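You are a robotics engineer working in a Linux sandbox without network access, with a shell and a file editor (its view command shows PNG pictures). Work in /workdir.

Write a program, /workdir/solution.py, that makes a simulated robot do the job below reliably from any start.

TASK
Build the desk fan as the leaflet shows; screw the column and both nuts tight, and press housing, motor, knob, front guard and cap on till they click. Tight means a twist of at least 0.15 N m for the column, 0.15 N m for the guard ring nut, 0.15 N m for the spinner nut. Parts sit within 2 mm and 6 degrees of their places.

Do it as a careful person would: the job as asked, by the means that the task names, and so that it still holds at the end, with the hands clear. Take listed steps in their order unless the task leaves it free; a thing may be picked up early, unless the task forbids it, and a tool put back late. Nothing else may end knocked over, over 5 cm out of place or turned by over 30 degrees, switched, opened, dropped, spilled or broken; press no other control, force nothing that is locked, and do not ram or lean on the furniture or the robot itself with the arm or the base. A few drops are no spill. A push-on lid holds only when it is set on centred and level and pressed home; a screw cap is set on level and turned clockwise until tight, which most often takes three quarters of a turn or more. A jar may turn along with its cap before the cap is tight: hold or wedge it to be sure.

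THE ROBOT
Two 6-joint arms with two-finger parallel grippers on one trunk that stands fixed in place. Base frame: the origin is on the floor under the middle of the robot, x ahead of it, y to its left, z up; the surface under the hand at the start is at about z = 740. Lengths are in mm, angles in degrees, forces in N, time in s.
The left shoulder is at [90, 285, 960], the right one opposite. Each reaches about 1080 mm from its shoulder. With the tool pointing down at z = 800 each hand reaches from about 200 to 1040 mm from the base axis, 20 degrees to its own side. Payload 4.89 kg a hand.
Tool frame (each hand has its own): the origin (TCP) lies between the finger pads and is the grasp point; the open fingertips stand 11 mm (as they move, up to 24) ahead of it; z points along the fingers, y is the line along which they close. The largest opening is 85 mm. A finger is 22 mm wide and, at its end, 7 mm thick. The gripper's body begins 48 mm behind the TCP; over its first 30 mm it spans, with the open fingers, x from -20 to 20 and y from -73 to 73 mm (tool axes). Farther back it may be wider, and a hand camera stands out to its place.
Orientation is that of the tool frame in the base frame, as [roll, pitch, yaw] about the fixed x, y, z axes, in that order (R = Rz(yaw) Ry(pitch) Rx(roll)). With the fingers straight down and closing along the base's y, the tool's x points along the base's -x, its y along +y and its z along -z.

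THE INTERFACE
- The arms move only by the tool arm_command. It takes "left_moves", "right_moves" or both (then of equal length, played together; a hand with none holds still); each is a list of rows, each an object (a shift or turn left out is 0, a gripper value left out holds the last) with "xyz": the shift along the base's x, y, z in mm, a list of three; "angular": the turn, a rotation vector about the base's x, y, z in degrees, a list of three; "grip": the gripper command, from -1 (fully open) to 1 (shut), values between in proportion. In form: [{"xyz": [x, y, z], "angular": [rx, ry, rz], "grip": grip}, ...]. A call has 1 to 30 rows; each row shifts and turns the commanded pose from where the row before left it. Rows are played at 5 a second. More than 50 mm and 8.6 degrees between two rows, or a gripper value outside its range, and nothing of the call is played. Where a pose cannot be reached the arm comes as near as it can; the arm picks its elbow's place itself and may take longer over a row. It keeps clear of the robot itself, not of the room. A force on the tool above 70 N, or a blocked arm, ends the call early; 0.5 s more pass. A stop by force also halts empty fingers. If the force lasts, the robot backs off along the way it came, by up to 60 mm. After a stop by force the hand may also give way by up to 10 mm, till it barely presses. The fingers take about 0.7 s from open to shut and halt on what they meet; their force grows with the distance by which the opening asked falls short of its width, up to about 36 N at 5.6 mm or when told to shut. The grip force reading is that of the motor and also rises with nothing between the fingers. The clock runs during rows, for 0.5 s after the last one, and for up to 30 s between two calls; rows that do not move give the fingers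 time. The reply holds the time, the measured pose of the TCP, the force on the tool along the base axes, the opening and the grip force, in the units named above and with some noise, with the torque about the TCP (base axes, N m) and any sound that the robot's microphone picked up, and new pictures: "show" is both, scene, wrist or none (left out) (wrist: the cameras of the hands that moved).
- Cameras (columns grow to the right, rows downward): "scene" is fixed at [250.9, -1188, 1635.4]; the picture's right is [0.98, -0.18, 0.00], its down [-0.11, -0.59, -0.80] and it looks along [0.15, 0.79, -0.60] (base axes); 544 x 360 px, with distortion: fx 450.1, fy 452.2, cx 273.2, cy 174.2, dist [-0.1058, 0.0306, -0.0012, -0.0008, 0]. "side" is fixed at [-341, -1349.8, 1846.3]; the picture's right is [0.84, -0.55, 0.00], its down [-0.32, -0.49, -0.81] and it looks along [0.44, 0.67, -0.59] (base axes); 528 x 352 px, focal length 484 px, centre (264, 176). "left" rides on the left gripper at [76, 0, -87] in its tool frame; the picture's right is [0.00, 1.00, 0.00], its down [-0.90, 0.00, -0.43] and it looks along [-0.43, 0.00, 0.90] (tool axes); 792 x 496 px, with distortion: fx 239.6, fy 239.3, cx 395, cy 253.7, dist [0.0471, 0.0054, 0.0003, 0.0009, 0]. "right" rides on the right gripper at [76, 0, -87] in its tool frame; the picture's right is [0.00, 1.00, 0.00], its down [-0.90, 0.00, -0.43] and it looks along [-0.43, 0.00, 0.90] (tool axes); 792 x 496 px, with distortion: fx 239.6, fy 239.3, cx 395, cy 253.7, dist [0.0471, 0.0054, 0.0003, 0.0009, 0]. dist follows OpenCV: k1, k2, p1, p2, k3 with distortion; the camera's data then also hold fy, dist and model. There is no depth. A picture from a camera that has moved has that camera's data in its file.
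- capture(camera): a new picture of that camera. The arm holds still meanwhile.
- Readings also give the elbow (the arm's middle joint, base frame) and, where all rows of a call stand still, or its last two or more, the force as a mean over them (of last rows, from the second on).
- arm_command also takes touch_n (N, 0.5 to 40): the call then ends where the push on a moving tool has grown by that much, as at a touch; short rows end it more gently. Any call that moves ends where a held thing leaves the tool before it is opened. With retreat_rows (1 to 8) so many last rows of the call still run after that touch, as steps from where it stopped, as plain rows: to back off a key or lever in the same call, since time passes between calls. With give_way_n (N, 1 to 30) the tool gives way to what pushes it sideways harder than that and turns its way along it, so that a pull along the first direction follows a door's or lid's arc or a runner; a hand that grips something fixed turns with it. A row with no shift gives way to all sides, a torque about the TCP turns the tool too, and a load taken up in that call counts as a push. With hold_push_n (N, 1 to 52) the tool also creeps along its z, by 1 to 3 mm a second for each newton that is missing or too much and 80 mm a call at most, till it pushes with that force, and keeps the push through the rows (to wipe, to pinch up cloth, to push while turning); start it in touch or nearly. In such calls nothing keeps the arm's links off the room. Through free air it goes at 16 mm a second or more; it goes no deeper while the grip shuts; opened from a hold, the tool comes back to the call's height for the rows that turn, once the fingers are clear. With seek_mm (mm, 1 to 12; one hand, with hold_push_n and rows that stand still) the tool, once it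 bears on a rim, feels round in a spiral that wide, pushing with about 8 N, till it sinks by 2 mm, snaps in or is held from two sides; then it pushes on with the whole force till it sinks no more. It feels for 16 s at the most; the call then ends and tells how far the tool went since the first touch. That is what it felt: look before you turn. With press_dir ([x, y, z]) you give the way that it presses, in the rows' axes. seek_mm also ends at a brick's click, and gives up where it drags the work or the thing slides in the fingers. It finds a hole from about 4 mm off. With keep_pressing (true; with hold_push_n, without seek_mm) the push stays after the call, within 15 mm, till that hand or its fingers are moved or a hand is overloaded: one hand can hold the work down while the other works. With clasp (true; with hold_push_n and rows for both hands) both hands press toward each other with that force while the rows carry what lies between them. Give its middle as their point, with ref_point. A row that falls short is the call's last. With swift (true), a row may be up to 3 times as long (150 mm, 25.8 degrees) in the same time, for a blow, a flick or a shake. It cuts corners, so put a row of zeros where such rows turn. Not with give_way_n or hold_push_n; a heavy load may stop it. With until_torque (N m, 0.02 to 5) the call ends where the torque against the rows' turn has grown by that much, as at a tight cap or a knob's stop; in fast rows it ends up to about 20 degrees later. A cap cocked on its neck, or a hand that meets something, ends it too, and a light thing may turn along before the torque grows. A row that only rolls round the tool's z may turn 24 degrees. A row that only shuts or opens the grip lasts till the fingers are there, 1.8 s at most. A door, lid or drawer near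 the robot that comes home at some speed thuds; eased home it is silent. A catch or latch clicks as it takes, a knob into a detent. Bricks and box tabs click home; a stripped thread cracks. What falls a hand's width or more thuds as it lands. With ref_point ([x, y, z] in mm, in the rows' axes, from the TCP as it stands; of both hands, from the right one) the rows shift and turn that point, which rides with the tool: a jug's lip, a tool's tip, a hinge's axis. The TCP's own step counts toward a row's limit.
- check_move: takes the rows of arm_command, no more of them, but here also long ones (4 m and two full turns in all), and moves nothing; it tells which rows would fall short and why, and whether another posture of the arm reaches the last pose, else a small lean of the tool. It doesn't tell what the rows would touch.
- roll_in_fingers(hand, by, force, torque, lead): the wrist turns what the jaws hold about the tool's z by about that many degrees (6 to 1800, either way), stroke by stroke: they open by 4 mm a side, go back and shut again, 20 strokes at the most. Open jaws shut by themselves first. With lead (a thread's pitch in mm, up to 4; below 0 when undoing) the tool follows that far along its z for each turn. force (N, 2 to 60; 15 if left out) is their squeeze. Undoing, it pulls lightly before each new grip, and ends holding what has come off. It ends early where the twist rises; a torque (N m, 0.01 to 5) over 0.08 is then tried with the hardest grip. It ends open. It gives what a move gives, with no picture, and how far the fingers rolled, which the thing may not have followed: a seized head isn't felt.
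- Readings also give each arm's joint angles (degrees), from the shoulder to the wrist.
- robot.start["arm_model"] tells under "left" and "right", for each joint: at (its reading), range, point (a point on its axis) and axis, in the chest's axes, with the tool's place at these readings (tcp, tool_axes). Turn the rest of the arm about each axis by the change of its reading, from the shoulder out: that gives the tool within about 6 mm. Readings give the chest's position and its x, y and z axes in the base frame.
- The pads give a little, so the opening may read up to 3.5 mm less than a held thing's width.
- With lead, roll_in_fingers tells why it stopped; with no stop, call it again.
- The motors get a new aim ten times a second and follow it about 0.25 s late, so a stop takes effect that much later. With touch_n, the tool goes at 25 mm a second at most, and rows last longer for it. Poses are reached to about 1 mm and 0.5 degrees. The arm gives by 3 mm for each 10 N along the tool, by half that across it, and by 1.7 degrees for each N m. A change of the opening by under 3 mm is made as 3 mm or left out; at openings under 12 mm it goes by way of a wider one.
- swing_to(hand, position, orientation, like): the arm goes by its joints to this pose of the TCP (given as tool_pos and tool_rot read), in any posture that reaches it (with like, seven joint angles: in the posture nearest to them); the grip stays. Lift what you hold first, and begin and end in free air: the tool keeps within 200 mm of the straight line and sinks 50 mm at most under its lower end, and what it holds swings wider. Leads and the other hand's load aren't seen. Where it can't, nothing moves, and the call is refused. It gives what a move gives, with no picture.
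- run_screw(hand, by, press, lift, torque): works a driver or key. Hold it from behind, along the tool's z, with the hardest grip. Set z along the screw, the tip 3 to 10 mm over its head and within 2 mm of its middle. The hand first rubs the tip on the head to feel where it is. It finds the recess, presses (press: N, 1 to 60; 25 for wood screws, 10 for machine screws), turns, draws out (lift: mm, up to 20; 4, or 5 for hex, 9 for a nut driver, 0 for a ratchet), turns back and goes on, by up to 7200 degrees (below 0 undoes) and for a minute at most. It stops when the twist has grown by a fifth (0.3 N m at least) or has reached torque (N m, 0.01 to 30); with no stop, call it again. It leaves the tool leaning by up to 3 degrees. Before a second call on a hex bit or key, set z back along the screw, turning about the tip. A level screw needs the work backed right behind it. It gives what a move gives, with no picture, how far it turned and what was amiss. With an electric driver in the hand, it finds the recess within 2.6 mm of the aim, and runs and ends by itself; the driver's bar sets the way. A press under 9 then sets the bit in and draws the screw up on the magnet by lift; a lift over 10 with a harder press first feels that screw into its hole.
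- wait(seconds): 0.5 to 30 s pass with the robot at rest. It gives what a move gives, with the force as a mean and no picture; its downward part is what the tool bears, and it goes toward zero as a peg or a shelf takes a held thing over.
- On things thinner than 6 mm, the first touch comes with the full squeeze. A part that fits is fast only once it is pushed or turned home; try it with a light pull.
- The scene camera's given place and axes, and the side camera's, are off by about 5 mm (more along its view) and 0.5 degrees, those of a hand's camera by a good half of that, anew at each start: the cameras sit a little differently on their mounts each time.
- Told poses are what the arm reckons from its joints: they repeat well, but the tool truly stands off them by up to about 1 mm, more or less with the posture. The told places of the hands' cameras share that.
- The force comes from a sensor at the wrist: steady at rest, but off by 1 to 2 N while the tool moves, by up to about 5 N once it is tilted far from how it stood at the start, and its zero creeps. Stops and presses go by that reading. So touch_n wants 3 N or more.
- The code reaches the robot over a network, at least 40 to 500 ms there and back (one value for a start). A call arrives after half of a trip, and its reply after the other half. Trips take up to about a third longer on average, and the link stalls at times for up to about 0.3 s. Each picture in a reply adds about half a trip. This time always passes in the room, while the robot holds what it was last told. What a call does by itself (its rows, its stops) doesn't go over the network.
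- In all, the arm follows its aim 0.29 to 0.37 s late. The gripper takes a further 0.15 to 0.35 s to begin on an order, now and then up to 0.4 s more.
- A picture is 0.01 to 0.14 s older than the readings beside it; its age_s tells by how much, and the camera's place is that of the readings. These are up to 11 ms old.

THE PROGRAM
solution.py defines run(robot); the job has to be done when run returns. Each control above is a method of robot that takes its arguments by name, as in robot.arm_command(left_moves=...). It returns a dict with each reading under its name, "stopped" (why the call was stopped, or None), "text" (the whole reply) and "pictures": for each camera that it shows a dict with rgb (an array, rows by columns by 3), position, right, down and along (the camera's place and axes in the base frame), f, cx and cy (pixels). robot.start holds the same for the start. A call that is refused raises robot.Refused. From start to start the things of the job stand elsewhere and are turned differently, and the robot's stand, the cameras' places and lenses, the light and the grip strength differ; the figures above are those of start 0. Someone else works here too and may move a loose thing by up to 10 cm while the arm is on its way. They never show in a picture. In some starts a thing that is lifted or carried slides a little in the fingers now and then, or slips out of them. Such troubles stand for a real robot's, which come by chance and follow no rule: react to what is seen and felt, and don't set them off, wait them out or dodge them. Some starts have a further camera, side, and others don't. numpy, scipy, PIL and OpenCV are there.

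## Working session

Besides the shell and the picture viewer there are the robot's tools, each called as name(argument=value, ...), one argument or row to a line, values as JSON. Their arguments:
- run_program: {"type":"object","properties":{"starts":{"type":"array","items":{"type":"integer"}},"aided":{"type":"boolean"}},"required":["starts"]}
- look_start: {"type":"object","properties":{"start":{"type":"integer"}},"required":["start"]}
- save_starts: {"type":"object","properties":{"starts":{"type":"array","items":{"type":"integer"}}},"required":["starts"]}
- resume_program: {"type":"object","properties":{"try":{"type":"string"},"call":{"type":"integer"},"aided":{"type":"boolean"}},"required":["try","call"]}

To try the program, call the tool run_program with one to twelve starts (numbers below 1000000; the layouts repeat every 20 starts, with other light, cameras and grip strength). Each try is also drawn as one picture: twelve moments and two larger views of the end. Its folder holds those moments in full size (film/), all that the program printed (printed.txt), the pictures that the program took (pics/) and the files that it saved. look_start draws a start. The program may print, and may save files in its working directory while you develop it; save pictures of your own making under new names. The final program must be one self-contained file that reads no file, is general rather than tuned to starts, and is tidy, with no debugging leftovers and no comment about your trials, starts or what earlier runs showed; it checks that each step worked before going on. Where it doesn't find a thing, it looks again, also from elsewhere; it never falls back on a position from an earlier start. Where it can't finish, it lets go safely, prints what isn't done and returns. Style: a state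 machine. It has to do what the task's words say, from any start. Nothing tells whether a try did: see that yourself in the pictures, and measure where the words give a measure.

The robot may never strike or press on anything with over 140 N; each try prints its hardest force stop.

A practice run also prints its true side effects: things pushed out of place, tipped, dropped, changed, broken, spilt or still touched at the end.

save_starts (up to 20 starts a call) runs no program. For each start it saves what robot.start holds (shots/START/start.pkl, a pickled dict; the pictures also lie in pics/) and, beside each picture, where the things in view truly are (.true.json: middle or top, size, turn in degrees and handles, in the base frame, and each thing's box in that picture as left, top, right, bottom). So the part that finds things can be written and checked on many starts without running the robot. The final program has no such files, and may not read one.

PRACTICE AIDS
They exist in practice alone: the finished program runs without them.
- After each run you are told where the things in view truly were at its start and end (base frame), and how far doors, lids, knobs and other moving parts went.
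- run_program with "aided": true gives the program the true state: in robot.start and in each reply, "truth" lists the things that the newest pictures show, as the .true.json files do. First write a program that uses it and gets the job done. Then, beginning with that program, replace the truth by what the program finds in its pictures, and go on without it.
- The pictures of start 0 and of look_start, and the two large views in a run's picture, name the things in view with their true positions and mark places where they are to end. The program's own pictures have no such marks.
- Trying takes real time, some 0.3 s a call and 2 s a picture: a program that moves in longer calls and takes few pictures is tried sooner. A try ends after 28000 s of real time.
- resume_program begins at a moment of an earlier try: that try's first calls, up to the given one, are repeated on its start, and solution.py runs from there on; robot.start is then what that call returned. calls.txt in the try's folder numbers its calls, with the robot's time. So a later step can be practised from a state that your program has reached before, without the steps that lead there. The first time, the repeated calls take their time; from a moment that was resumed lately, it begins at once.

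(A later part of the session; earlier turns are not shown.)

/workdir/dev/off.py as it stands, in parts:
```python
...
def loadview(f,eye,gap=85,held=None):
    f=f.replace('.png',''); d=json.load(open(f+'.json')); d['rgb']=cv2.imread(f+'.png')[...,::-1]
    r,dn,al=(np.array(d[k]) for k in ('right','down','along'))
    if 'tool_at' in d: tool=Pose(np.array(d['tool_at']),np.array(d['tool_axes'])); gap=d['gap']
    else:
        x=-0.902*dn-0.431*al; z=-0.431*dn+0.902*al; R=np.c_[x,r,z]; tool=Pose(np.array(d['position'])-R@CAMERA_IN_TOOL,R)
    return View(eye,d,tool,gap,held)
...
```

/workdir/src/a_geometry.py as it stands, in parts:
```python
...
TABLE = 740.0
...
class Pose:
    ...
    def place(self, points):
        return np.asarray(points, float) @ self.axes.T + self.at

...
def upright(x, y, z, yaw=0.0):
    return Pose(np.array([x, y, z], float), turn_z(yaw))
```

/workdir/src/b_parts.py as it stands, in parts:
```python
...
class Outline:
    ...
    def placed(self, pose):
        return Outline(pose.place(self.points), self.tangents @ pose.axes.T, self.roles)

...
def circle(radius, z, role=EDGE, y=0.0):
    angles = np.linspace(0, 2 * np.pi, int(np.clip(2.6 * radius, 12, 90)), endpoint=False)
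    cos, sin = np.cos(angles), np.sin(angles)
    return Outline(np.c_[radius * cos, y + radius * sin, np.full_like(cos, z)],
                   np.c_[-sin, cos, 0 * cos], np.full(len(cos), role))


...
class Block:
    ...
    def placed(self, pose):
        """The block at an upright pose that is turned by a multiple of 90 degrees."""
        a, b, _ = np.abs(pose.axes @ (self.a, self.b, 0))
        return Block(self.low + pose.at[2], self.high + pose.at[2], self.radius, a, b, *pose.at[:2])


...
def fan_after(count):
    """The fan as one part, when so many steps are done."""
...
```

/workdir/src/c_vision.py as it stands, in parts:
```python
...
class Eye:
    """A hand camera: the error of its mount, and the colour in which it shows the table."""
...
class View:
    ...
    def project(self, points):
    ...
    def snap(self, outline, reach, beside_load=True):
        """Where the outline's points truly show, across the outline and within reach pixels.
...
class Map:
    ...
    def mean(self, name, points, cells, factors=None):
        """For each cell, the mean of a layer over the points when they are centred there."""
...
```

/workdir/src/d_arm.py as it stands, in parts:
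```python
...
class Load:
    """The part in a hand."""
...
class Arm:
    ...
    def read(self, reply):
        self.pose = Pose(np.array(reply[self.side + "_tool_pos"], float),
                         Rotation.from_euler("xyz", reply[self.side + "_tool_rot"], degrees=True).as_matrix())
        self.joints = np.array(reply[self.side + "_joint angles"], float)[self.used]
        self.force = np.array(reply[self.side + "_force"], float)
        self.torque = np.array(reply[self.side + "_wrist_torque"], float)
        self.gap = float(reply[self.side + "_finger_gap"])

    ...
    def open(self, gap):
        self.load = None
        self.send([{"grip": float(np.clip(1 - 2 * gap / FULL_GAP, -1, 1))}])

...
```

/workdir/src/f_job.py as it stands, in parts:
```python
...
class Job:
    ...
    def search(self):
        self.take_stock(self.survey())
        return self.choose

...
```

```bash
cd /workdir; cut -c1-250 runs/020_start12/log.txt | grep -v "^      c.* 1x {} " | head -130
```

```text
[0] set_up c0 t0 real 0 
    stock [('fan', 'u', [594.0, 47.0], 0.4), ('weight', 'u', [568.0, 209.0], 0.82), ('weight', 'u', [514.0, 307.0], 0.76), ('switch', 'u', [490.0, 79.0], 0.14), ('y pack', 'u', [618.0, 343.0], 0.63), (' cover', 'u', [758.0, 141.0], 0.55), ('d knob', 
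    v013 locate fan ok at [598.9, 50.1] yaw -2.8 moved 5.4 sup 0.94 sight 0.90 col 1.00 cam [-4.0, -4.0, 165.0] err [0.9, 2.1] tyaw -3.0 tilt 0 foot 740.0
    v014 locate fan ok at [595.7, 49.7] yaw -2.8 moved 2.9 sup 0.99 sight 1.00 col 1.00 cam [-0.0, -3.0, 245.0] err [-2.3, 1.7] tyaw -3.0 tilt 0 foot 740.0
    v015 locate fan ok at [594.8, 46.3] yaw -2.8 moved 0.7 sup 0.82 sight 0.93 col 1.00 cam [-1.0, -0.0, 164.0] err [-3.2, -1.7] tyaw -3.0 tilt 0 foot 740.0
    v016 locate fan ok at [596.8, 44.3] yaw -2.8 moved 3.6 sup 0.98 sight 1.00 col 1.00 cam [-3.0, 2.0, 244.0] err [-1.2, -3.7] tyaw -3.0 tilt 0 foot 740.0
    v017 locate fan ok at [599.7, 44.9] yaw -2.8 moved 5.6 sup 0.94 sight 0.90 col 1.00 cam [-4.0, 2.0, 164.0] err [1.7, -3.1] tyaw -3.0 tilt 0 foot 740.0
    v018 locate fan ok at [600.9, 47.8] yaw -2.7 moved 6.4 sup 0.99 sight 1.00 col 1.00 cam [-6.0, -1.0, 245.0] err [2.9, -0.2] tyaw -3.0 tilt 0 foot 740.0
    mount right [-0.04, 2.94, 0.27, -0.12, 0.05, -0.06]
    v019 locate fan ok at [599.0, 47.3] yaw -2.8 moved 4.5 sup 0.97 sight 0.91 col 1.00 cam [-4.0, 1.0, 166.0] err [1.0, -0.7] tyaw -3.0 tilt 0 foot 740.0
    v020 locate fan ok at [598.6, 49.0] yaw -2.9 moved 4.6 sup 0.97 sight 1.00 col 1.00 cam [-3.0, -3.0, 245.0] err [0.6, 1.0] tyaw -3.0 tilt 0 foot 740.0
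    v021 locate fan ok at [597.8, 49.4] yaw -2.9 moved 4.1 sup 0.99 sight 0.92 col 1.00 cam [-2.0, -1.0, 166.0] err [-0.2, 1.4] tyaw -3.0 tilt 0 foot 740.0
    v022 locate fan ok at [596.4, 48.0] yaw -2.9 moved 2.2 sup 0.99 sight 1.00 col 1.00 cam [-2.0, -1.0, 246.0] err [-1.6, 0.0] tyaw -3.0 tilt 0 foot 740.0
    v023 locate fan ok at [596.5, 47.0] yaw -2.8 moved 2.0 sup 0.97 sight 0.93 col 1.00 cam [-2.0, 1.0, 166.0] err [-1.5, -1.0] tyaw -3.0 tilt 0 foot 740.0
    v024 locate fan ok at [597.9, 46.4] yaw -2.9 moved 3.4 sup 0.97 sight 1.00 col 1.00 cam [-3.0, -0.0, 246.0] err [-0.1, -1.6] tyaw -3.0 tilt 0 foot 740.0
    mount left [-1.31, 1.06, 1.21, 0.04, 0.24, 0.1]
    stock [('fan', 'u', [596.0, 47.0], 0.44), ('weight', 'u', [570.0, 209.0], 0.85), ('weight', 'u', [516.0, 309.0], 0.78), ('switch', 'u', [492.0, 79.0], 0.16), ('y pack', 'u', [620.0, 343.0], 0.66), (' cover', 'u', [760.0, 143.0], 0.57), ('d knob',
[0] choose c57 t127 real 72 
[0] inspect c57 t127 real 72 
    v025 locate fan ok at [597.5, 47.6] yaw -2.8 moved 1.1 sup 0.98 sight 0.91 col 1.00 cam [0.0, -3.0, 159.0] err [-0.5, -0.4] tyaw -3.0 tilt 0 foot 740.0
    v026 locate ballast weight ok at [570.1, 209.4] yaw 95.3 moved 0.6 sup 0.93 sight 1.00 col 1.00 cam [2.0, 1.0, 155.0] err [0.1, 0.4] tyaw 95.0 tilt 0 foot 740.0
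[0] pick c62 t144 real 79 left ballast weight tilt 0 aside None
      c66 l 5x {'touch_n': 5} p[570.3, 206.1, 772.4] r[-179.8, -0.2, -84.8] F[0.3, 0.1, 0.6] T[0.01, 0.06, 0.01] g72.4
    v027 inhand d [-0.1, 0.02, -0.0] yaw -0.3 sup 0.53 sight 0.65 err [-0.2, 0.4] tyaw 95.0 tilt 0 foot 740.0
[0] carry c68 t153 real 83 
    v028 locate fan ok at [597.5, 47.7] yaw -2.8 moved 0.1 sup 0.98 sight 0.91 col 1.00 cam [1.0, -2.0, 160.0] err [-0.5, -0.3] tyaw -3.0 tilt 0 foot 740.0
    v029 inhand d [-0.55, -2.24, 0.01] yaw 0.0 sup 1.00 sight 0.63 err [-0.0, 0.2] tyaw -3.0 tilt 0 foot 767.0
  SETBACK the ballast weight has slid in the fingers
[0] recover c72 t163 real 90 
      c76 l 11x {'touch_n': 4} p[639.3, 260.2, 772.3] r[179.9, -0.1, 179.8] F[0.9, 0.0, 0.5] T[-0.02, 0.17, 0.02] g56.1 stopped in row 11 (left hand): the force on the tool changed by as much as was asked; the commanded pose now lies on the row's lin
[0] search c79 t176 real 95 
    stock [('fan', 'u', [596.0, 47.0], 0.44), ('weight', 'u', [642.0, 259.0], 0.83), ('weight', 'u', [516.0, 309.0], 0.78), ('switch', 'u', [492.0, 79.0], 0.17), ('y pack', 'u', [620.0, 343.0], 0.66), (' cover', 'u', [760.0, 143.0], 0.56), ('d knob',
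[0] choose c106 t223 real 125 
[0] inspect c106 t223 real 125 
    v042 locate fan ok at [597.6, 47.7] yaw -2.9 moved 1.3 sup 0.98 sight 0.92 col 1.00 cam [0.0, -1.0, 160.0] err [-0.4, -0.3] tyaw -3.0 tilt 0 foot 740.0
    v043 locate ballast weight ok at [643.3, 259.7] yaw 0.1 moved 1.1 sup 0.80 sight 1.00 col 1.00 cam [1.0, -3.0, 155.0] err [0.3, -0.3] tyaw 0.0 tilt 0 foot 740.0
[0] pick c112 t241 real 134 left ballast weight tilt 0 aside None
      c114 l 5x {'touch_n': 5} p[640.6, 259.7, 773.3] r[-179.9, 0.0, -179.9] F[-0.1, -0.7, 0.4] T[0.1, 0.0, 0.02] g72.4
    v044 inhand d [0.51, -0.34, 0.0] yaw 0.4 sup 0.43 sight 0.65 err [0.3, -0.5] tyaw 0.0 tilt 0 foot 740.0
[0] carry c116 t248 real 138 
    v045 locate fan ok at [597.7, 47.7] yaw -2.8 moved 0.1 sup 0.98 sight 0.91 col 1.00 cam [1.0, -2.0, 160.0] err [-0.3, -0.3] tyaw -3.0 tilt 0 foot 740.0
    v046 inhand d [0.06, 1.38, 0.0] yaw 0.6 sup 1.00 sight 0.65 err [0.4, 0.0] tyaw -3.0 tilt 0 foot 767.0
  SETBACK the ballast weight has slid in the fingers
[0] recover c120 t255 real 144 
      c124 l 11x {'touch_n': 4} p[640.0, 260.3, 773.4] r[-179.9, 0.0, 179.9] F[-0.4, 0.8, 0.2] T[-0.11, -0.05, 0.03] g56.1 stopped in row 11 (left hand): the force on the tool changed by as much as was asked; the commanded pose now lies on the row's 
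[0] search c127 t268 real 151 
    stock [('fan', 'u', [596.0, 47.0], 0.44), ('weight', 'u', [642.0, 259.0], 0.82), ('weight', 'u', [516.0, 309.0], 0.79), ('switch', 'u', [492.0, 79.0], 0.17), ('y pack', 'u', [620.0, 343.0], 0.66), (' cover', 'u', [760.0, 143.0], 0.57), ('d knob',
[0] choose c154 t315 real 180 
[0] inspect c154 t315 real 180 
    v059 locate fan ok at [597.7, 47.8] yaw -2.8 moved 1.4 sup 0.98 sight 0.92 col 1.00 cam [1.0, -1.0, 160.0] err [-0.3, -0.2] tyaw -3.0 tilt 0 foot 740.0
    v060 locate ballast weight ok at [642.9, 260.0] yaw -0.1 moved 1.1 sup 0.76 sight 1.00 col 1.00 cam [0.0, -3.0, 155.0] err [-0.1, 0.0] tyaw 0.0 tilt 0 foot 740.0
[0] pick c160 t335 real 187 left ballast weight tilt 0 aside None
      c163 l 5x {'touch_n': 5} p[639.9, 260.1, 772.8] r[-179.8, -0.1, 179.8] F[-0.7, 0.8, -0.7] T[-0.1, -0.09, 0.01] g72.4
    v061 inhand d [0.33, -0.17, 0.0] yaw 0.5 sup 0.43 sight 0.65 err [-0.1, 0.0] tyaw 0.0 tilt 0 foot 740.0
[0] carry c165 t342 real 191 
    v062 locate fan ok at [597.7, 47.9] yaw -2.9 moved 0.1 sup 0.98 sight 0.91 col 1.00 cam [2.0, -1.0, 160.0] err [-0.3, -0.1] tyaw -3.0 tilt 0 foot 740.0
    v063 inhand d [0.32, 1.33, 0.0] yaw 0.4 sup 1.00 sight 0.63 err [-0.4, 0.1] tyaw -3.0 tilt 0 foot 767.0
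  SETBACK the ballast weight has slid in the fingers
[0] recover c169 t350 real 196 
      c173 l 10x {'touch_n': 4} p[638.9, 259.9, 772.9] r[-179.8, 0.2, 180.0] F[0.1, -0.6, 0.0] T[0.12, 0.05, 0.02] g56.1 stopped in row 10 (left hand): the force on the tool changed by as much as was asked; the commanded pose now lies on the row's li
[0] search c176 t363 real 202 
    stock [('fan', 'u', [596.0, 47.0], 0.45), ('weight', 'u', [642.0, 259.0], 0.82), ('weight', 'u', [516.0, 309.0], 0.78), ('switch', 'u', [492.0, 77.0], 0.18), ('y pack', 'u', [620.0, 343.0], 0.66), (' cover', 'u', [760.0, 143.0], 0.57), ('d knob',
[0] choose c203 t410 real 227 
[0] inspect c203 t410 real 227 
    v076 locate fan ok at [597.5, 47.7] yaw -2.8 moved 1.2 sup 0.98 sight 0.91 col 1.00 cam [1.0, -1.0, 160.0] err [-0.5, -0.3] tyaw -3.0 tilt 0 foot 740.0
    v077 locate ballast weight ok at [642.2, 259.3] yaw 0.2 moved 0.4 sup 0.63 sight 1.00 col 1.00 cam [2.0, -2.0, 155.0] err [0.2, -0.7] tyaw 0.0 tilt 0 foot 740.0
[0] pick c209 t430 real 233 left ballast weight tilt 0 aside None
      c211 l 5x {'touch_n': 5} p[639.3, 259.5, 773.3] r[179.9, -0.1, 179.9] F[0.0, -0.2, 0.0] T[0.04, 0.02, 0.01] g72.4
    v078 inhand d [0.85, 0.63, 0.0] yaw 0.1 sup 0.45 sight 0.67 err [0.2, 0.5] tyaw 0.0 tilt 0 foot 740.0
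[0] carry c213 t437 real 236 
    v079 locate fan ok at [597.4, 47.7] yaw -2.8 moved 0.1 sup 0.98 sight 0.91 col 1.00 cam [1.0, -1.0, 159.0] err [-0.6, -0.3] tyaw -3.0 tilt 0 foot 740.0
    v080 inhand d [0.69, 2.17, 0.01] yaw 0.0 sup 1.00 sight 0.63 err [0.1, 0.2] tyaw -3.0 tilt 0 foot 767.0
  SETBACK the ballast weight has slid in the fingers
[0] recover c217 t445 real 240 
      c221 l 11x {'touch_n': 4} p[640.0, 260.1, 773.3] r[179.9, 0.1, -180.0] F[-0.1, 0.3, -0.8] T[0.03, -0.02, -0.01] g56.1 stopped in row 11 (left hand): the force on the tool changed by as much as was asked; the commanded pose now lies on the row's
[0] search c224 t457 real 245 
    stock [('fan', 'u', [596.0, 47.0], 0.44), ('weight', 'u', [642.0, 259.0], 0.82), ('weight', 'u', [516.0, 309.0], 0.79), ('switch', 'u', [492.0, 79.0], 0.17), ('y pack', 'u', [620.0, 343.0], 0.66), (' cover', 'u', [760.0, 143.0], 0.57), ('d knob',
[0] choose c251 t505 real 268 
[0] inspect c251 t505 real 268 
    v093 locate fan ok at [597.6, 48.0] yaw -2.8 moved 1.5 sup 0.98 sight 0.92 col 1.00 cam [0.0, -2.0, 160.0] err [-0.4, -0.0] tyaw -3.0 tilt 0 foot 740.0
    v094 locate ballast weight ok at [642.7, 259.9] yaw 0.1 moved 0.9 sup 0.78 sight 1.00 col 1.00 cam [1.0, -3.0, 155.0] err [-0.3, -0.1] tyaw 0.0 tilt 0 foot 740.0
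[0] pick c257 t524 real 273 left ballast weight tilt 0 aside None
      c259 l 5x {'touch_n': 5} p[639.6, 260.7, 773.4] r[179.9, 0.2, -179.8] F[-0.5, -0.2, 0.3] T[0.05, -0.06, 0.0] g72.4
    v095 inhand d [0.49, 0.12, -0.0] yaw 0.9 sup 0.53 sight 0.65 err [-0.3, 0.7] tyaw 0.0 tilt 0 foot 740.0
[0] carry c261 t530 real 276 
    v096 locate fan ok at [597.6, 48.0] yaw -2.8 moved 0.1 sup 0.98 sight 0.91 col 1.00 cam [2.0, -1.0, 160.0] err [-0.4, -0.0] tyaw -3.0 tilt 0 foot 740.0
    v097 inhand d [0.2, 0.21, 0.0] yaw 0.5 sup 1.00 sight 0.65 err [-0.3, 0.1] tyaw -3.0 tilt 0 foot 767.0
[0] insert c265 t538 real 280 
      c266 l 4x {'touch_n': 4} p[626.7, 47.1, 789.5] r[-180.0, -0.1, 177.1] F[0.1, -0.1, -1.1] T[0.01, 0.03, 0.01] g56.1
      c271 l 8x {'touch_n': 4} p[626.7, 45.8, 777.6] r[180.0, -0.1, 177.5] F[-0.2, 0.7, 0.0] T[-0.08, -0.02, 0.02] g56.1 stopped in row 8 (left hand): the force on the tool changed by as much as was asked; the commanded pose now lies on the row's lin
[0] release c271 t546 real 284 h 4.0 (start 4 home 4)
[0] verify c273 t549 real 285 
    v098 locate fan ok at [597.5, 47.5] yaw -2.8 moved 0.5 sup 0.95 sight 0.87 col 1.00 cam [1.0, -1.0, 162.0] err [-0.5, -0.5] tyaw -3.0 tilt 0 foot 740.0
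[1] choose c275 t551 real 286 
[1] inspect c275 t551 real 286 
    v099 locate ballast weight ok at [516.3, 308.6] yaw 106.7 moved 0.5 sup 0.98 sight 1.00 col 1.00 cam [-0.0, -1.0, 155.0] err [-0.7, 0.6] tyaw -73.0 tilt 0 foot 740.0
[1] pick c278 t557 real 288 left ballast weight tilt 0 aside None
      c280 l 5x {'touch_n': 5} p[517.7, 305.2, 772.3] r[-180.0, -0.2, 106.3] F[-0.6, -0.4, 0.2] T[0.05, -0.05, 0.02] g72.4
    v100 inhand d [0.13, -0.58, 0.0] yaw -0.0 sup 0.48 sight 0.63 err [-0.4, -0.3] tyaw -73.0 tilt 0 foot 740.0
[1] carry c282 t564 real 291 
    v101 locate fan ok at [597.6, 47.7] yaw -2.8 moved 0.2 sup 0.95 sight 0.87 col 1.00 cam [1.0, -1.0, 162.0] err [-0.4, -0.3] tyaw -3.0 tilt 0 foot 740.0
    v102 inhand d [-0.58, -0.5, 0.0] yaw -0.7 sup 0.87 sight 0.65 err [-0.3, 0.5] tyaw -3.0 tilt 0 foot 767.0
[1] insert c286 t572 real 296 
      c287 l 4x {'touch_n': 4} p[569.2, 49.0, 788.3] r[-179.9, 0.3, 177.2] F[0.4, 0.6, -1.2] T[-0.08, 0.06, 0.01] g56.1
      c288 l 8x {'touch_n': 4} p[569.0, 48.7, 776.4] r[-180.0, 0.1, 177.2] F[0.2, -0.5, -1.0] T[0.07, 0.0, -0.01] g56.1 stopped in row 8 (left hand): the force on the tool changed by as much as was asked; the commanded pose now lies on the row's line
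[1] release c288 t576 real 297 h 4.0 (start 4 home 4)
[1] verify c290 t580 real 298 
    v103 locate fan ok at [597.5, 47.9] yaw -2.7 moved 0.4 sup 0.88 sight 0.83 col 1.00 cam [2.0, -2.0, 164.0] err [-0.5, -0.1] tyaw -3.0 tilt 0 foot 740.0
[2] choose c292 t582 real 300 
[2] inspect c292 t582 real 300 
    v104 locate speed switch ok at [493.4, 79.0] yaw 59.5 moved 0.9 sup 0.94 sight 1.00 col 0.99 cam [-1.0, -2.0, 155.0] err [-0.6, -0.0] tyaw 150.0 tilt 0 foot 740.0
[2] pick c295 t588 real 301 left speed switch tilt 0 aside None
      c297 l 8x {'touch_n': 5} p[496.1, 77.1, 779.4] r[-179.7, -0.3, 149.3] F[-0.9, -0.4, -0.7] T[0.04, -0.09, 0.02] g36.4
    v105 inhand d [-0.52, -0.48, -0.0] yaw -0.5 sup 0.87 sight 0.42 err [0.2, -0.4] tyaw 149.0 tilt 0 foot 740.0
[2] carry c299 t594 real 304 
    v106 locate fan ok at [597.7, 47.8] yaw -2.9 moved 0.2 sup 0.91 sight 0.83 col 1.00 cam [-1.0, 0.0, 163.0] err [-0.3, -0.2] tyaw -3.0 tilt 0 foot 740.0
    v107 inhand d [-0.59, -0.0, -0.0] yaw -0.0 sup 0.56 sight 0.44 err [0.1, 0.5] tyaw 87.0 tilt 0 foot 767.0
[2] insert c303 t601 real 308 
      c304 l 4x {'touch_n': 4} p[595.9, 8.3, 795.6] r[180.0, -0.1, 87.1] F[-0.1, -0.2, -0.2] T[0.03, 0.0, 0.0] g20.1
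      c306 l 8x {'touch_n': 4} p[595.5, 8.9, 783.3] r[180.0, -0.1, 87.6] F[-0.2, -0.5, -0.5] T[0.06, -0.03, 0.01] g20.1 stopped in row 8 (left hand): the force on the tool changed by as much as was asked; the commanded pose now lies on the row's line
[2] release c306 t606 real 310 h 3.8 (start 4 home 4)
[2] verify c308 t608 real 311 
    v108 locate fan ok at [597.8, 47.8] yaw -2.8 moved 0.3 sup 0.87 sight 0.80 col 1.00 cam [-1.0, -1.0, 165.0] err [-0.2, -0.2] tyaw -3.0 tilt 0 foot 740.0
[3] choose c310 t611 real 312 
[3] inspect c310 t611 real 312 
    v109 locate battery pack ok at [621.0, 343.4] yaw 14.9 moved 0.6 sup 0.88 sight 1.00 col 1.00 cam [0.0, -0.0, 154.0] err [-0.0, 0.4] tyaw -75.0 tilt 0 foot 740.0
[3] pick c314 t622 real 316 left battery pack tilt 0 aside None
      c317 l 4x {'touch_n': 5} p[629.1, 346.3, 780.8] r[-179.8, -0.2, -165.0] F[0.0, -0.3, -0.3] T[0.04, 0.01, 0.01] g50.0
    v110 inhand d [-0.8, 0.05, -0.0] yaw -1.5 sup 0.56 sight 0.56 err [-0.2, 0.3] tyaw -75.0 tilt 0 foot 740.0
[3] carry c319 t630 real 318 
```

```bash
cd /workdir; sed -n '/^\[3\] carry/,$p' runs/020_start12/log.txt | grep -E "SETBACK|inhand|NONE|release|press|screw|tighten|hold_push|heard" | sed 's/stopped in row//; s/the commanded pose.*//; s/(.* hand)://' | cut -c1-200 | head -70
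```

```text
    v112 inhand d [-3.13, 39.53, 0.15] yaw -0.0 sup 0.32 sight 0.58 err [-0.5, 1.1] tyaw -3.0 tilt 0 foot 767.0
  SETBACK the battery pack has slid in the fingers
    v127 inhand d [-0.99, -0.79, 0.0] yaw 1.3 sup 0.63 sight 0.56 err [-0.1, -0.5] tyaw 0.0 tilt 0 foot 740.0
    v129 inhand d [-1.69, -0.44, 0.0] yaw -0.7 sup 0.39 sight 0.58 err [-0.9, 0.2] tyaw -3.0 tilt 0 foot 767.0
[3] release c375 t734 real 366 h 3.9 (start 4 home 4)
    v132 inhand d [-0.45, -0.62, -0.0] yaw -1.1 sup 0.89 sight 0.63 err [-0.5, -0.6] tyaw -168.0 tilt 0 foot 740.0
    v134 inhand d [-0.29, 0.3, -0.0] yaw -0.8 sup 0.86 sight 0.65 err [-0.5, 0.8] tyaw -2.0 tilt 0 foot 798.0
      c398 l 3x {'hold_push_n': 8, 'seek_mm': 4} p[595.0, 51.9, 798.7] r[179.9, 0.7, 70.6] F[1.0, 0.3, -0.5] T[0.0, 0.16, 0.0] g35.4 the left tool went since the first touch: [-3.0, 3.9, -1.1]  3  it 
[4] release c399 t784 real 390 h 13.1 (start 14 home 14)
    v138 inhand d [0.57, -0.8, 0.0] yaw 0.0 sup 0.71 sight 0.50 err [0.7, 0.6] tyaw -102.0 tilt 0 foot 740.0
    v140 inhand d [0.27, -0.11, 0.0] yaw 0.2 sup 0.86 sight 0.50 err [0.1, 0.2] tyaw -124.0 tilt 0 foot 797.0
[5] press c424 t828 real 410 h 33.9 (start 35.5 home 34)
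      c425 r 6x {'hold_push_n': 18} p[623.2, 29.2, 804.6] r[-180.0, 0.1, 157.7] F[-4.5, -3.5, 18.4] T[0.11, 0.03, 0.07] g21.8
      c426 r 6x {'hold_push_n': 28} p[623.4, 29.4, 804.6] r[180.0, 0.3, 157.7] F[-3.9, -3.4, 26.5] T[0.01, 0.07, 0.09] g21.8
      c427 r 6x {'hold_push_n': 38} p[623.8, 29.0, 804.7] r[179.8, 0.6, 157.8] F[-6.7, -2.4, 36.5] T[-0.07, 0.1, 0.04] g21.8
  SETBACK the speed knob does not click
    v155 inhand d [0.26, 0.28, -0.0] yaw -0.0 sup 0.62 sight 0.46 err [-0.2, 0.1] tyaw -131.0 tilt 0 foot 740.0
    v157 inhand d [0.14, 0.74, 0.0] yaw -0.0 sup 0.71 sight 0.50 err [-0.0, -0.2] tyaw 156.0 tilt 0 foot 797.0
[5] press c481 t940 real 471 h 35.4 (start 35.5 home 34)
      c482 l 6x {'hold_push_n': 18} p[595.9, 15.3, 804.5] r[-179.9, 0.0, 105.1] F[-3.6, 1.1, 17.7] T[0.2, 0.32, 0.04] g22.1 heard: snap
[5] release c482 t942 real 473 h 33.8 (start 35.5 home 34)
    v160 inhand d [-1.4, 0.33, -0.01] yaw -0.0 sup 0.42 sight 0.72 err [-0.1, 0.1] tyaw -110.0 tilt 0 foot 740.0
    v162 inhand d [-0.75, 0.54, -0.0] yaw 0.0 sup 0.64 sight 0.69 err [-0.2, -0.1] tyaw -110.0 tilt 0 foot 813.0
[6] screw c503 t981 real 489 h 47.3 (start 47.3 home 44)
      c507 l 30x {'hold_push_n': 8, 'until_torque': 0.13} p[595.9, 52.0, 845.9] r[179.9, 0.0, 5.4] F[-1.0, 0.5, 6.4] T[0.07, 0.18, 0.03] g27.5
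      c514 l 30x {'hold_push_n': 8, 'until_torque': 0.13} p[596.0, 52.0, 844.8] r[-180.0, 0.2, 5.2] F[-1.2, 0.8, 8.8] T[0.11, 0.19, 0.03] g27.9
      c520 l 30x {'hold_push_n': 8, 'until_torque': 0.13} p[596.3, 52.0, 843.9] r[179.9, 0.1, 5.2] F[0.3, -1.6, 8.3] T[0.19, 0.26, 0.02] g27.9
      c526 l 30x {'hold_push_n': 8, 'until_torque': 0.13} p[596.7, 51.8, 843.5] r[180.0, 0.1, 121.5] F[1.1, -0.3, 0.7] T[0.09, 0.16, -0.14] g27.5  21  the torque grew by the amount asked; 
[6] tighten c526 t1041 real 524 h 44.1 (start 47.3 home 44)
      c530 l 30x {'hold_push_n': 14, 'until_torque': 0.24} p[596.6, 51.9, 843.5] r[179.8, 0.3, -45.5] F[0.0, 0.3, 0.8] T[0.04, 0.06, -0.24] g27.5  3  the torque grew by the amount asked; 
[6] release c530 t1048 real 527 h 44.1 (start 47.3 home 44)
    v166 inhand d [0.91, -0.3, 0.0] yaw -1.0 sup 0.82 sight 0.61 err [0.4, 0.3] tyaw 95.0 tilt 0 foot 740.0
    v168 inhand d [0.72, 0.04, -0.0] yaw 1.8 sup 0.74 sight 0.62 err [0.1, 0.2] tyaw 102.0 tilt 0 foot 864.0
[7] press c555 t1095 real 546 h 100.1 (start 100.5 home 99)
      c556 r 6x {'hold_push_n': 18} p[597.3, 52.1, 911.8] r[180.0, 0.1, -166.0] F[-1.8, -1.2, 17.1] T[-0.03, -0.05, 0.02] g36.0
      c557 r 6x {'hold_push_n': 28} p[597.2, 52.2, 907.2] r[179.9, 0.3, -165.9] F[-2.8, -0.5, 23.8] T[0.03, 0.02, 0.06] g36.0 heard: snap
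[7] release c557 t1098 real 548 h 95.2 (start 100.5 home 99)
    v171 inhand d [-0.49, -0.11, 0.0] yaw 0.1 sup 0.81 sight 0.72 err [0.1, -0.1] tyaw -109.0 tilt 0 foot 740.0
    v173 inhand d [-0.72, -0.22, -0.0] yaw 0.0 sup 0.88 sight 0.72 err [-0.8, 0.7] tyaw -103.0 tilt 0 foot 913.0
      c580 r 3x {'hold_push_n': 8, 'seek_mm': 4} p[597.6, 52.0, 926.4] r[-179.9, 0.0, -159.2] F[-0.8, -0.3, 2.1] T[0.04, -0.07, 0.02] g27.5 the right tool went since the first touch: [0.0, 0.0, -23.0]
[8] press c582 t1142 real 567 h 133.2 (start 133 home 132)
      c583 r 6x {'hold_push_n': 18} p[597.4, 52.2, 925.9] r[-179.9, 0.1, -159.2] F[-3.3, -2.5, 17.6] T[0.0, 0.02, 0.01] g27.5
      c584 r 6x {'hold_push_n': 28} p[597.4, 52.5, 925.1] r[-179.9, 0.3, -159.2] F[-5.3, -4.4, 27.1] T[0.02, 0.05, 0.03] g27.5 heard: snap
[8] release c584 t1146 real 570 h 132.1 (start 133 home 132)
    v177 inhand d [0.2, 0.03, 0.0] yaw 1.8 sup 0.87 sight 0.67 err [-0.4, -0.2] tyaw -103.0 tilt 0 foot 740.0
    v179 inhand d [0.01, 0.45, -0.0] yaw 2.4 sup 0.75 sight 0.67 err [-0.0, -0.4] tyaw -105.0 tilt 0 foot 924.0
[9] release c611 t1197 real 590 h 144.0 (start 144 home 144)
    v180 locate fan NONE at [597.2, 51.8] yaw 8.3 moved 0.0 sup 0.62 sight 0.85 col 0.30 cam [2.0, -2.0, 312.0] err [0.2, -0.2] tyaw -2.0 tilt 0 foot 740.0
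    v181 locate fan NONE at [597.2, 51.8] yaw 8.3 moved 0.0 sup 0.67 sight 0.86 col 0.14 cam [2.0, 1.0, 311.0] err [0.2, -0.2] tyaw -2.0 tilt 0 foot 740.0
  SETBACK the fan is not where it was
    v194 locate fan NONE at [596.5, 51.0] yaw 0.0 moved 0.0 sup 0.51 sight 0.88 col 0.46 cam [2.0, -0.0, 311.0] err [-0.5, -1.0] tyaw -2.0 tilt 0 foot 740.0
    v195 locate fan NONE at [596.5, 51.0] yaw 0.0 moved 0.0 sup 0.61 sight 0.88 col 0.25 cam [-2.0, 2.0, 311.0] err [-0.5, -1.0] tyaw -2.0 tilt 0 foot 740.0
  SETBACK the fan is not where it was
    v208 locate fan NONE at [596.5, 51.0] yaw 0.0 moved 0.0 sup 0.61 sight 0.88 col 0.41 cam [3.0, -0.0, 312.0] err [-0.5, -1.0] tyaw -2.0 tilt 0 foot 740.0
    v209 locate fan NONE at [596.5, 51.0] yaw 0.0 moved 0.0 sup 0.61 sight 0.88 col 0.21 cam [-1.0, 2.0, 312.0] err [-0.5, -1.0] tyaw -2.0 tilt 0 foot 740.0
  SETBACK the fan is not where it was
    v222 locate fan NONE at [596.5, 51.0] yaw 0.0 moved 0.0 sup 0.62 sight 0.88 col 0.38 cam [2.0, -0.0, 312.0] err [-0.5, -1.0] tyaw -2.0 tilt 0 foot 740.0
    v223 locate fan NONE at [596.5, 51.0] yaw 0.0 moved 0.0 sup 0.57 sight 0.88 col 0.28 cam [-1.0, 2.0, 311.0] err [-0.5, -1.0] tyaw -2.0 tilt 0 foot 740.0
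  SETBACK the fan is not where it was
    v236 locate fan NONE at [596.5, 51.0] yaw 0.0 moved 0.0 sup 0.56 sight 0.88 col 0.42 cam [3.0, -1.0, 312.0] err [-0.5, -1.0] tyaw -2.0 tilt 0 foot 740.0
    v237 locate fan NONE at [596.5, 51.0] yaw 0.0 moved 0.0 sup 0.60 sight 0.88 col 0.28 cam [-0.0, 2.0, 312.0] err [-0.5, -1.0] tyaw -2.0 tilt 0 foot 740.0
  SETBACK the fan is not where it was
    v250 locate fan NONE at [596.5, 51.0] yaw 0.0 moved 0.0 sup 0.61 sight 0.88 col 0.42 cam [2.0, -1.0, 312.0] err [-0.5, -1.0] tyaw -2.0 tilt 0 foot 740.0
    v251 locate fan NONE at [596.5, 51.0] yaw 0.0 moved 0.0 sup 0.63 sight 0.88 col 0.27 cam [0.0, 2.0, 311.0] err [-0.5, -1.0] tyaw -2.0 tilt 0 foot 740.0
  SETBACK the fan is not where it was
    v264 locate fan NONE at [596.5, 51.0] yaw 0.0 moved 0.0 sup 0.61 sight 0.88 col 0.41 cam [2.0, -0.0, 311.0] err [-0.5, -1.0] tyaw -2.0 tilt 0 foot 740.0
    v265 locate fan NONE at [596.5, 51.0] yaw 0.0 moved 0.0 sup 0.58 sight 0.88 col 0.26 cam [0.0, 1.0, 311.0] err [-0.5, -1.0] tyaw -2.0 tilt 0 foot 740.0
  SETBACK the fan is not where it was
    v278 locate fan NONE at [596.5, 51.0] yaw 0.0 moved 0.0 sup 0.55 sight 0.88 col 0.43 cam [2.0, 0.0, 312.0] err [-0.5, -1.0] tyaw -2.0 tilt 0 foot 740.0
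    v279 locate fan NONE at [596.5, 51.0] yaw 0.0 moved 0.0 sup 0.49 sight 0.88 col 0.30 cam [-0.0, 2.0, 312.0] err [-0.5, -1.0] tyaw -2.0 tilt 0 foot 740.0
```

```bash
cd /workdir; cat >> dev/off.py <<'E'
KN={k.name:k for k in KINDS}
def lv(D,n):
    f=f'{D}/v{n:03d}'; d=json.load(open(f+'.json')); e=Eye(); e.mount=np.array(d['mount']); e.grey=np.array(d['grey'])
    load=d['load'] and Load(KN[d['load'][0]],Pose(np.array(d['load'][1]),np.array(d['load'][2])),0)
    v=loadview(f,e,held=load and load.held.place(load.kind.hull)); v.load=load; v.d=d; return v
def tile(v,outl,c,span,size=300,beside=True):
    uv=v.project(c); s=max(abs(v.project(c+[0,span,0])-uv).max(),abs(v.project(c+[span,0,0])-uv).max()); k=size/2/s
    M=np.array([[k,0,size/2-k*uv[0]],[0,k,size/2-k*uv[1]]]); im=cv2.warpAffine(v.image,M,(size,size),flags=cv2.INTER_CUBIC); im=np.clip(im*1.1,0,255).astype(np.uint8)
    if outl is not None:
      seen=v.snap(outl,2,beside)[0]
      for p in v.project(outl.points[seen]): cv2.circle(im,tuple(np.round((p*k+M[:,2])*8).astype(int)),8,(255,0,0),-1,cv2.LINE_AA,3)
    return im
def sheet(tiles,w=5):
    tiles=list(tiles)
    while len(tiles)%w: tiles.append(tiles[0]*0)
    cv2.imwrite('/tmp/m.png',np.vstack([np.hstack(tiles[i:i+w]) for i in range(0,len(tiles),w)])[...,::-1])
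E
cat > dev/ih.py <<'E'
from off import *
import re
D=sys.argv[1]; ns=[int(a) for a in sys.argv[2:]] or [int(x) for x in re.findall(r'v(\d+) inhand',open(D+'/log.txt').read())]
T=[]
for n in ns:
    v=lv(D,n); p=v.tool@v.load.held; k=v.load.kind
    T.append(tile(v,k.outline.placed(p),p.place([0,0,k.height*.6]),max(k.reach*1.1,30),250,False))
sheet(T,6)
E
python3 dev/ih.py runs/020_start12 $(grep -o 'v[0-9]* inhand' runs/020_start12/log.txt | tr -dc '0-9\n' | sed 's/^0*//' | tail -n +9)
```

```text
(no output)
```

View /tmp/m.png

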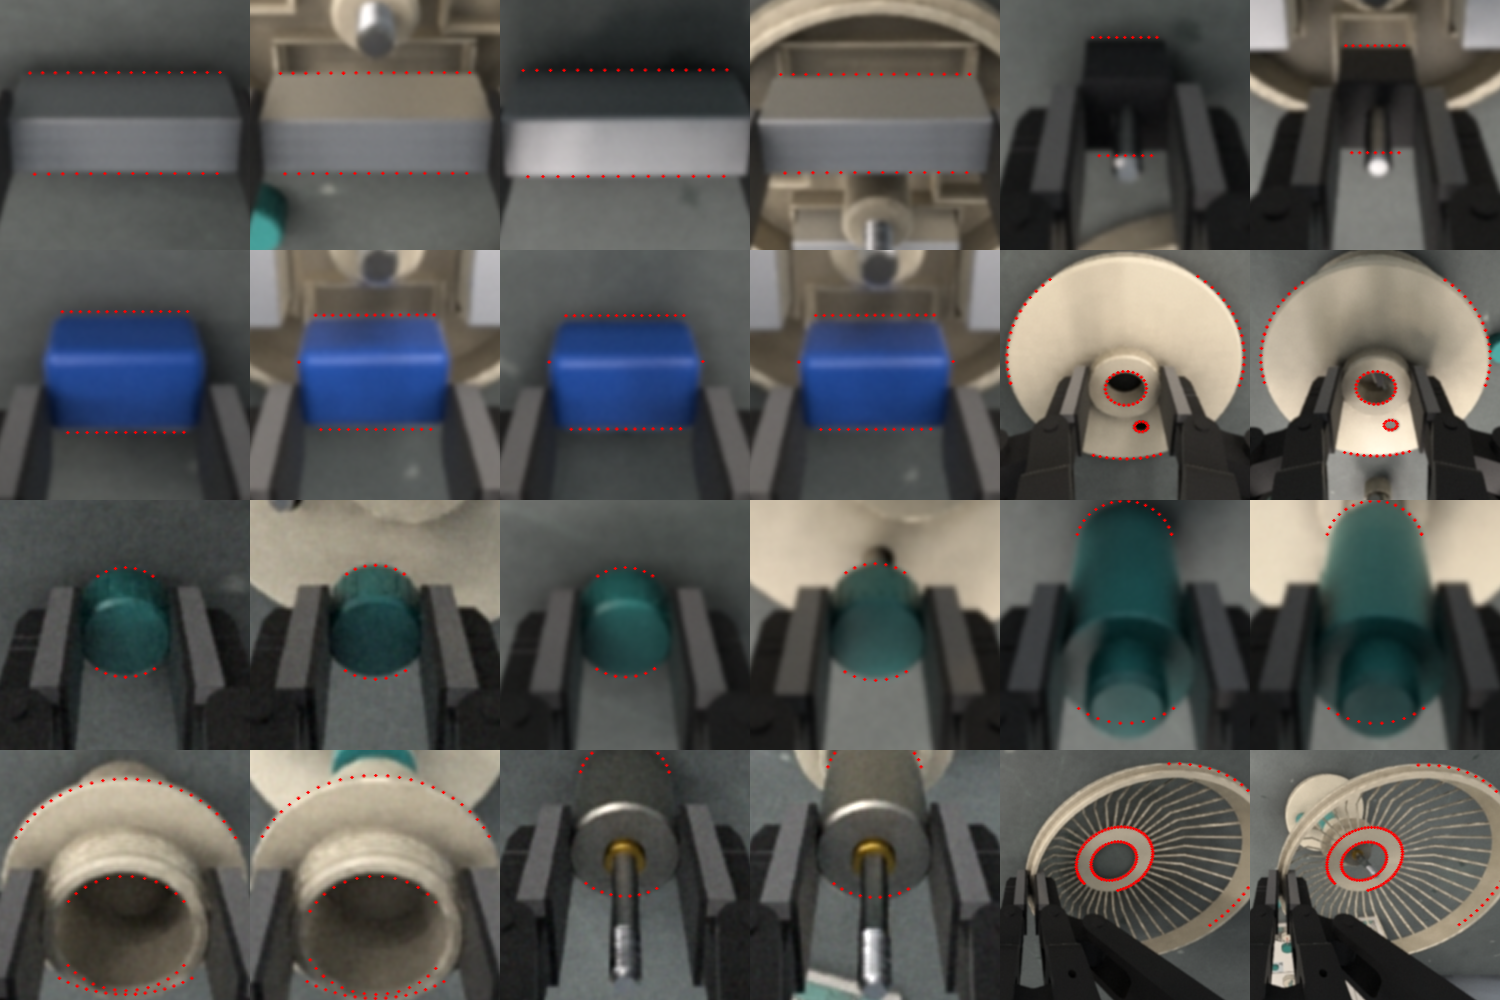

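```bash
cd /workdir; grep -A12 '^\[4\] insert' runs/020_start12/log.txt | cut -c1-210; cat > dev/fv.py <<'E'
from off import *
import re
D=sys.argv[1]; L=open(D+'/log.txt').read(); T=[]
for n in map(int,sys.argv[2:]):
    v=lv(D,n); m=re.search(r'v%03d locate (.*?) (ok|NONE) at \[(.*?), (.*?)\] yaw (\S+)'%n,L)
    if not m: T.append(cv2.resize(v.image[:,148:644].clip(0,255).astype(np.uint8),(400,400))); continue
    k=fan_after(v.d['done']) if m[1]=='fan' else KN[m[1]]; st=k.stances[0]; p=upright(float(m[3]),float(m[4]),TABLE,float(m[5]))@st.rest
    T.append(tile(v,st.outline.placed(p),p.place([0,0,st.outline.points[:,2].mean()]),max(np.abs(st.outline.points[:,:2]).max()*1.1,40),400))
sheet(T,min(4,len(T)))
E
python3 dev/fv.py runs/020_start12 135 136 158 163 169 174 180 181
```

```text
[4] insert c391 t766 real 379 
      c392 l 4x {'touch_n': 4} p[597.3, 47.8, 832.6] r[180.0, -0.1, 72.3] F[0.0, -0.1, -0.2] T[0.02, 0.01, 0.03] g36.4
      c397 l 19x {'touch_n': 4} p[598.1, 48.1, 809.1] r[-179.9, 0.4, 72.3] F[-0.3, 1.1, -1.1] T[-0.05, 0.11, 0.0] g36.4 stopped in row 15 (left hand): the force on the tool changed by as much as was asked; the 
      c398 l 3x {'hold_push_n': 8, 'seek_mm': 4} p[595.0, 51.9, 798.7] r[179.9, 0.7, 70.6] F[1.0, 0.3, -0.5] T[0.0, 0.16, 0.0] g35.4 the left tool went since the first touch: [-3.0, 3.9, -1.1] stopped in row 3 
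      c399 l 2x {'touch_n': 4} p[595.1, 51.7, 798.7] r[180.0, 0.7, 70.6] F[1.6, 0.5, -0.1] T[-0.03, 0.19, 0.0] g35.4 stopped in row 2 (left hand): the force on the tool changed by as much as was asked; the comm
[4] release c399 t784 real 390 h 13.1 (start 14 home 14)
      c400 l 1x {} p[595.1, 51.7, 798.7] r[179.9, 0.7, 70.6] F[1.0, -0.1, -0.9] T[0.01, 0.14, 0.01] g47.3
[4] verify c401 t787 real 391 
    v135 locate fan ok at [595.4, 50.9] yaw 1.0 moved 4.0 sup 0.75 sight 0.82 col 0.99 cam [1.0, -4.0, 183.0] err [-0.6, -0.1] tyaw -2.0 tilt 0 foot 740.0
[5] choose c403 t790 real 393 
[5] inspect c403 t790 real 393 
      c405 r 1x {} p[429.6, -349.9, 1090.3] r[-179.7, 0.0, -179.9] F[-0.8, -0.7, 0.5] T[0.12, -0.11, -0.01] g37.7
    v136 locate fan ok at [595.4, 50.3] yaw 52.7 moved 0.6 sup 0.83 sight 0.82 col 1.00 cam [0.0, -3.0, 183.0] err [-0.6, -0.7] tyaw -2.0 tilt 0 foot 740.0
```

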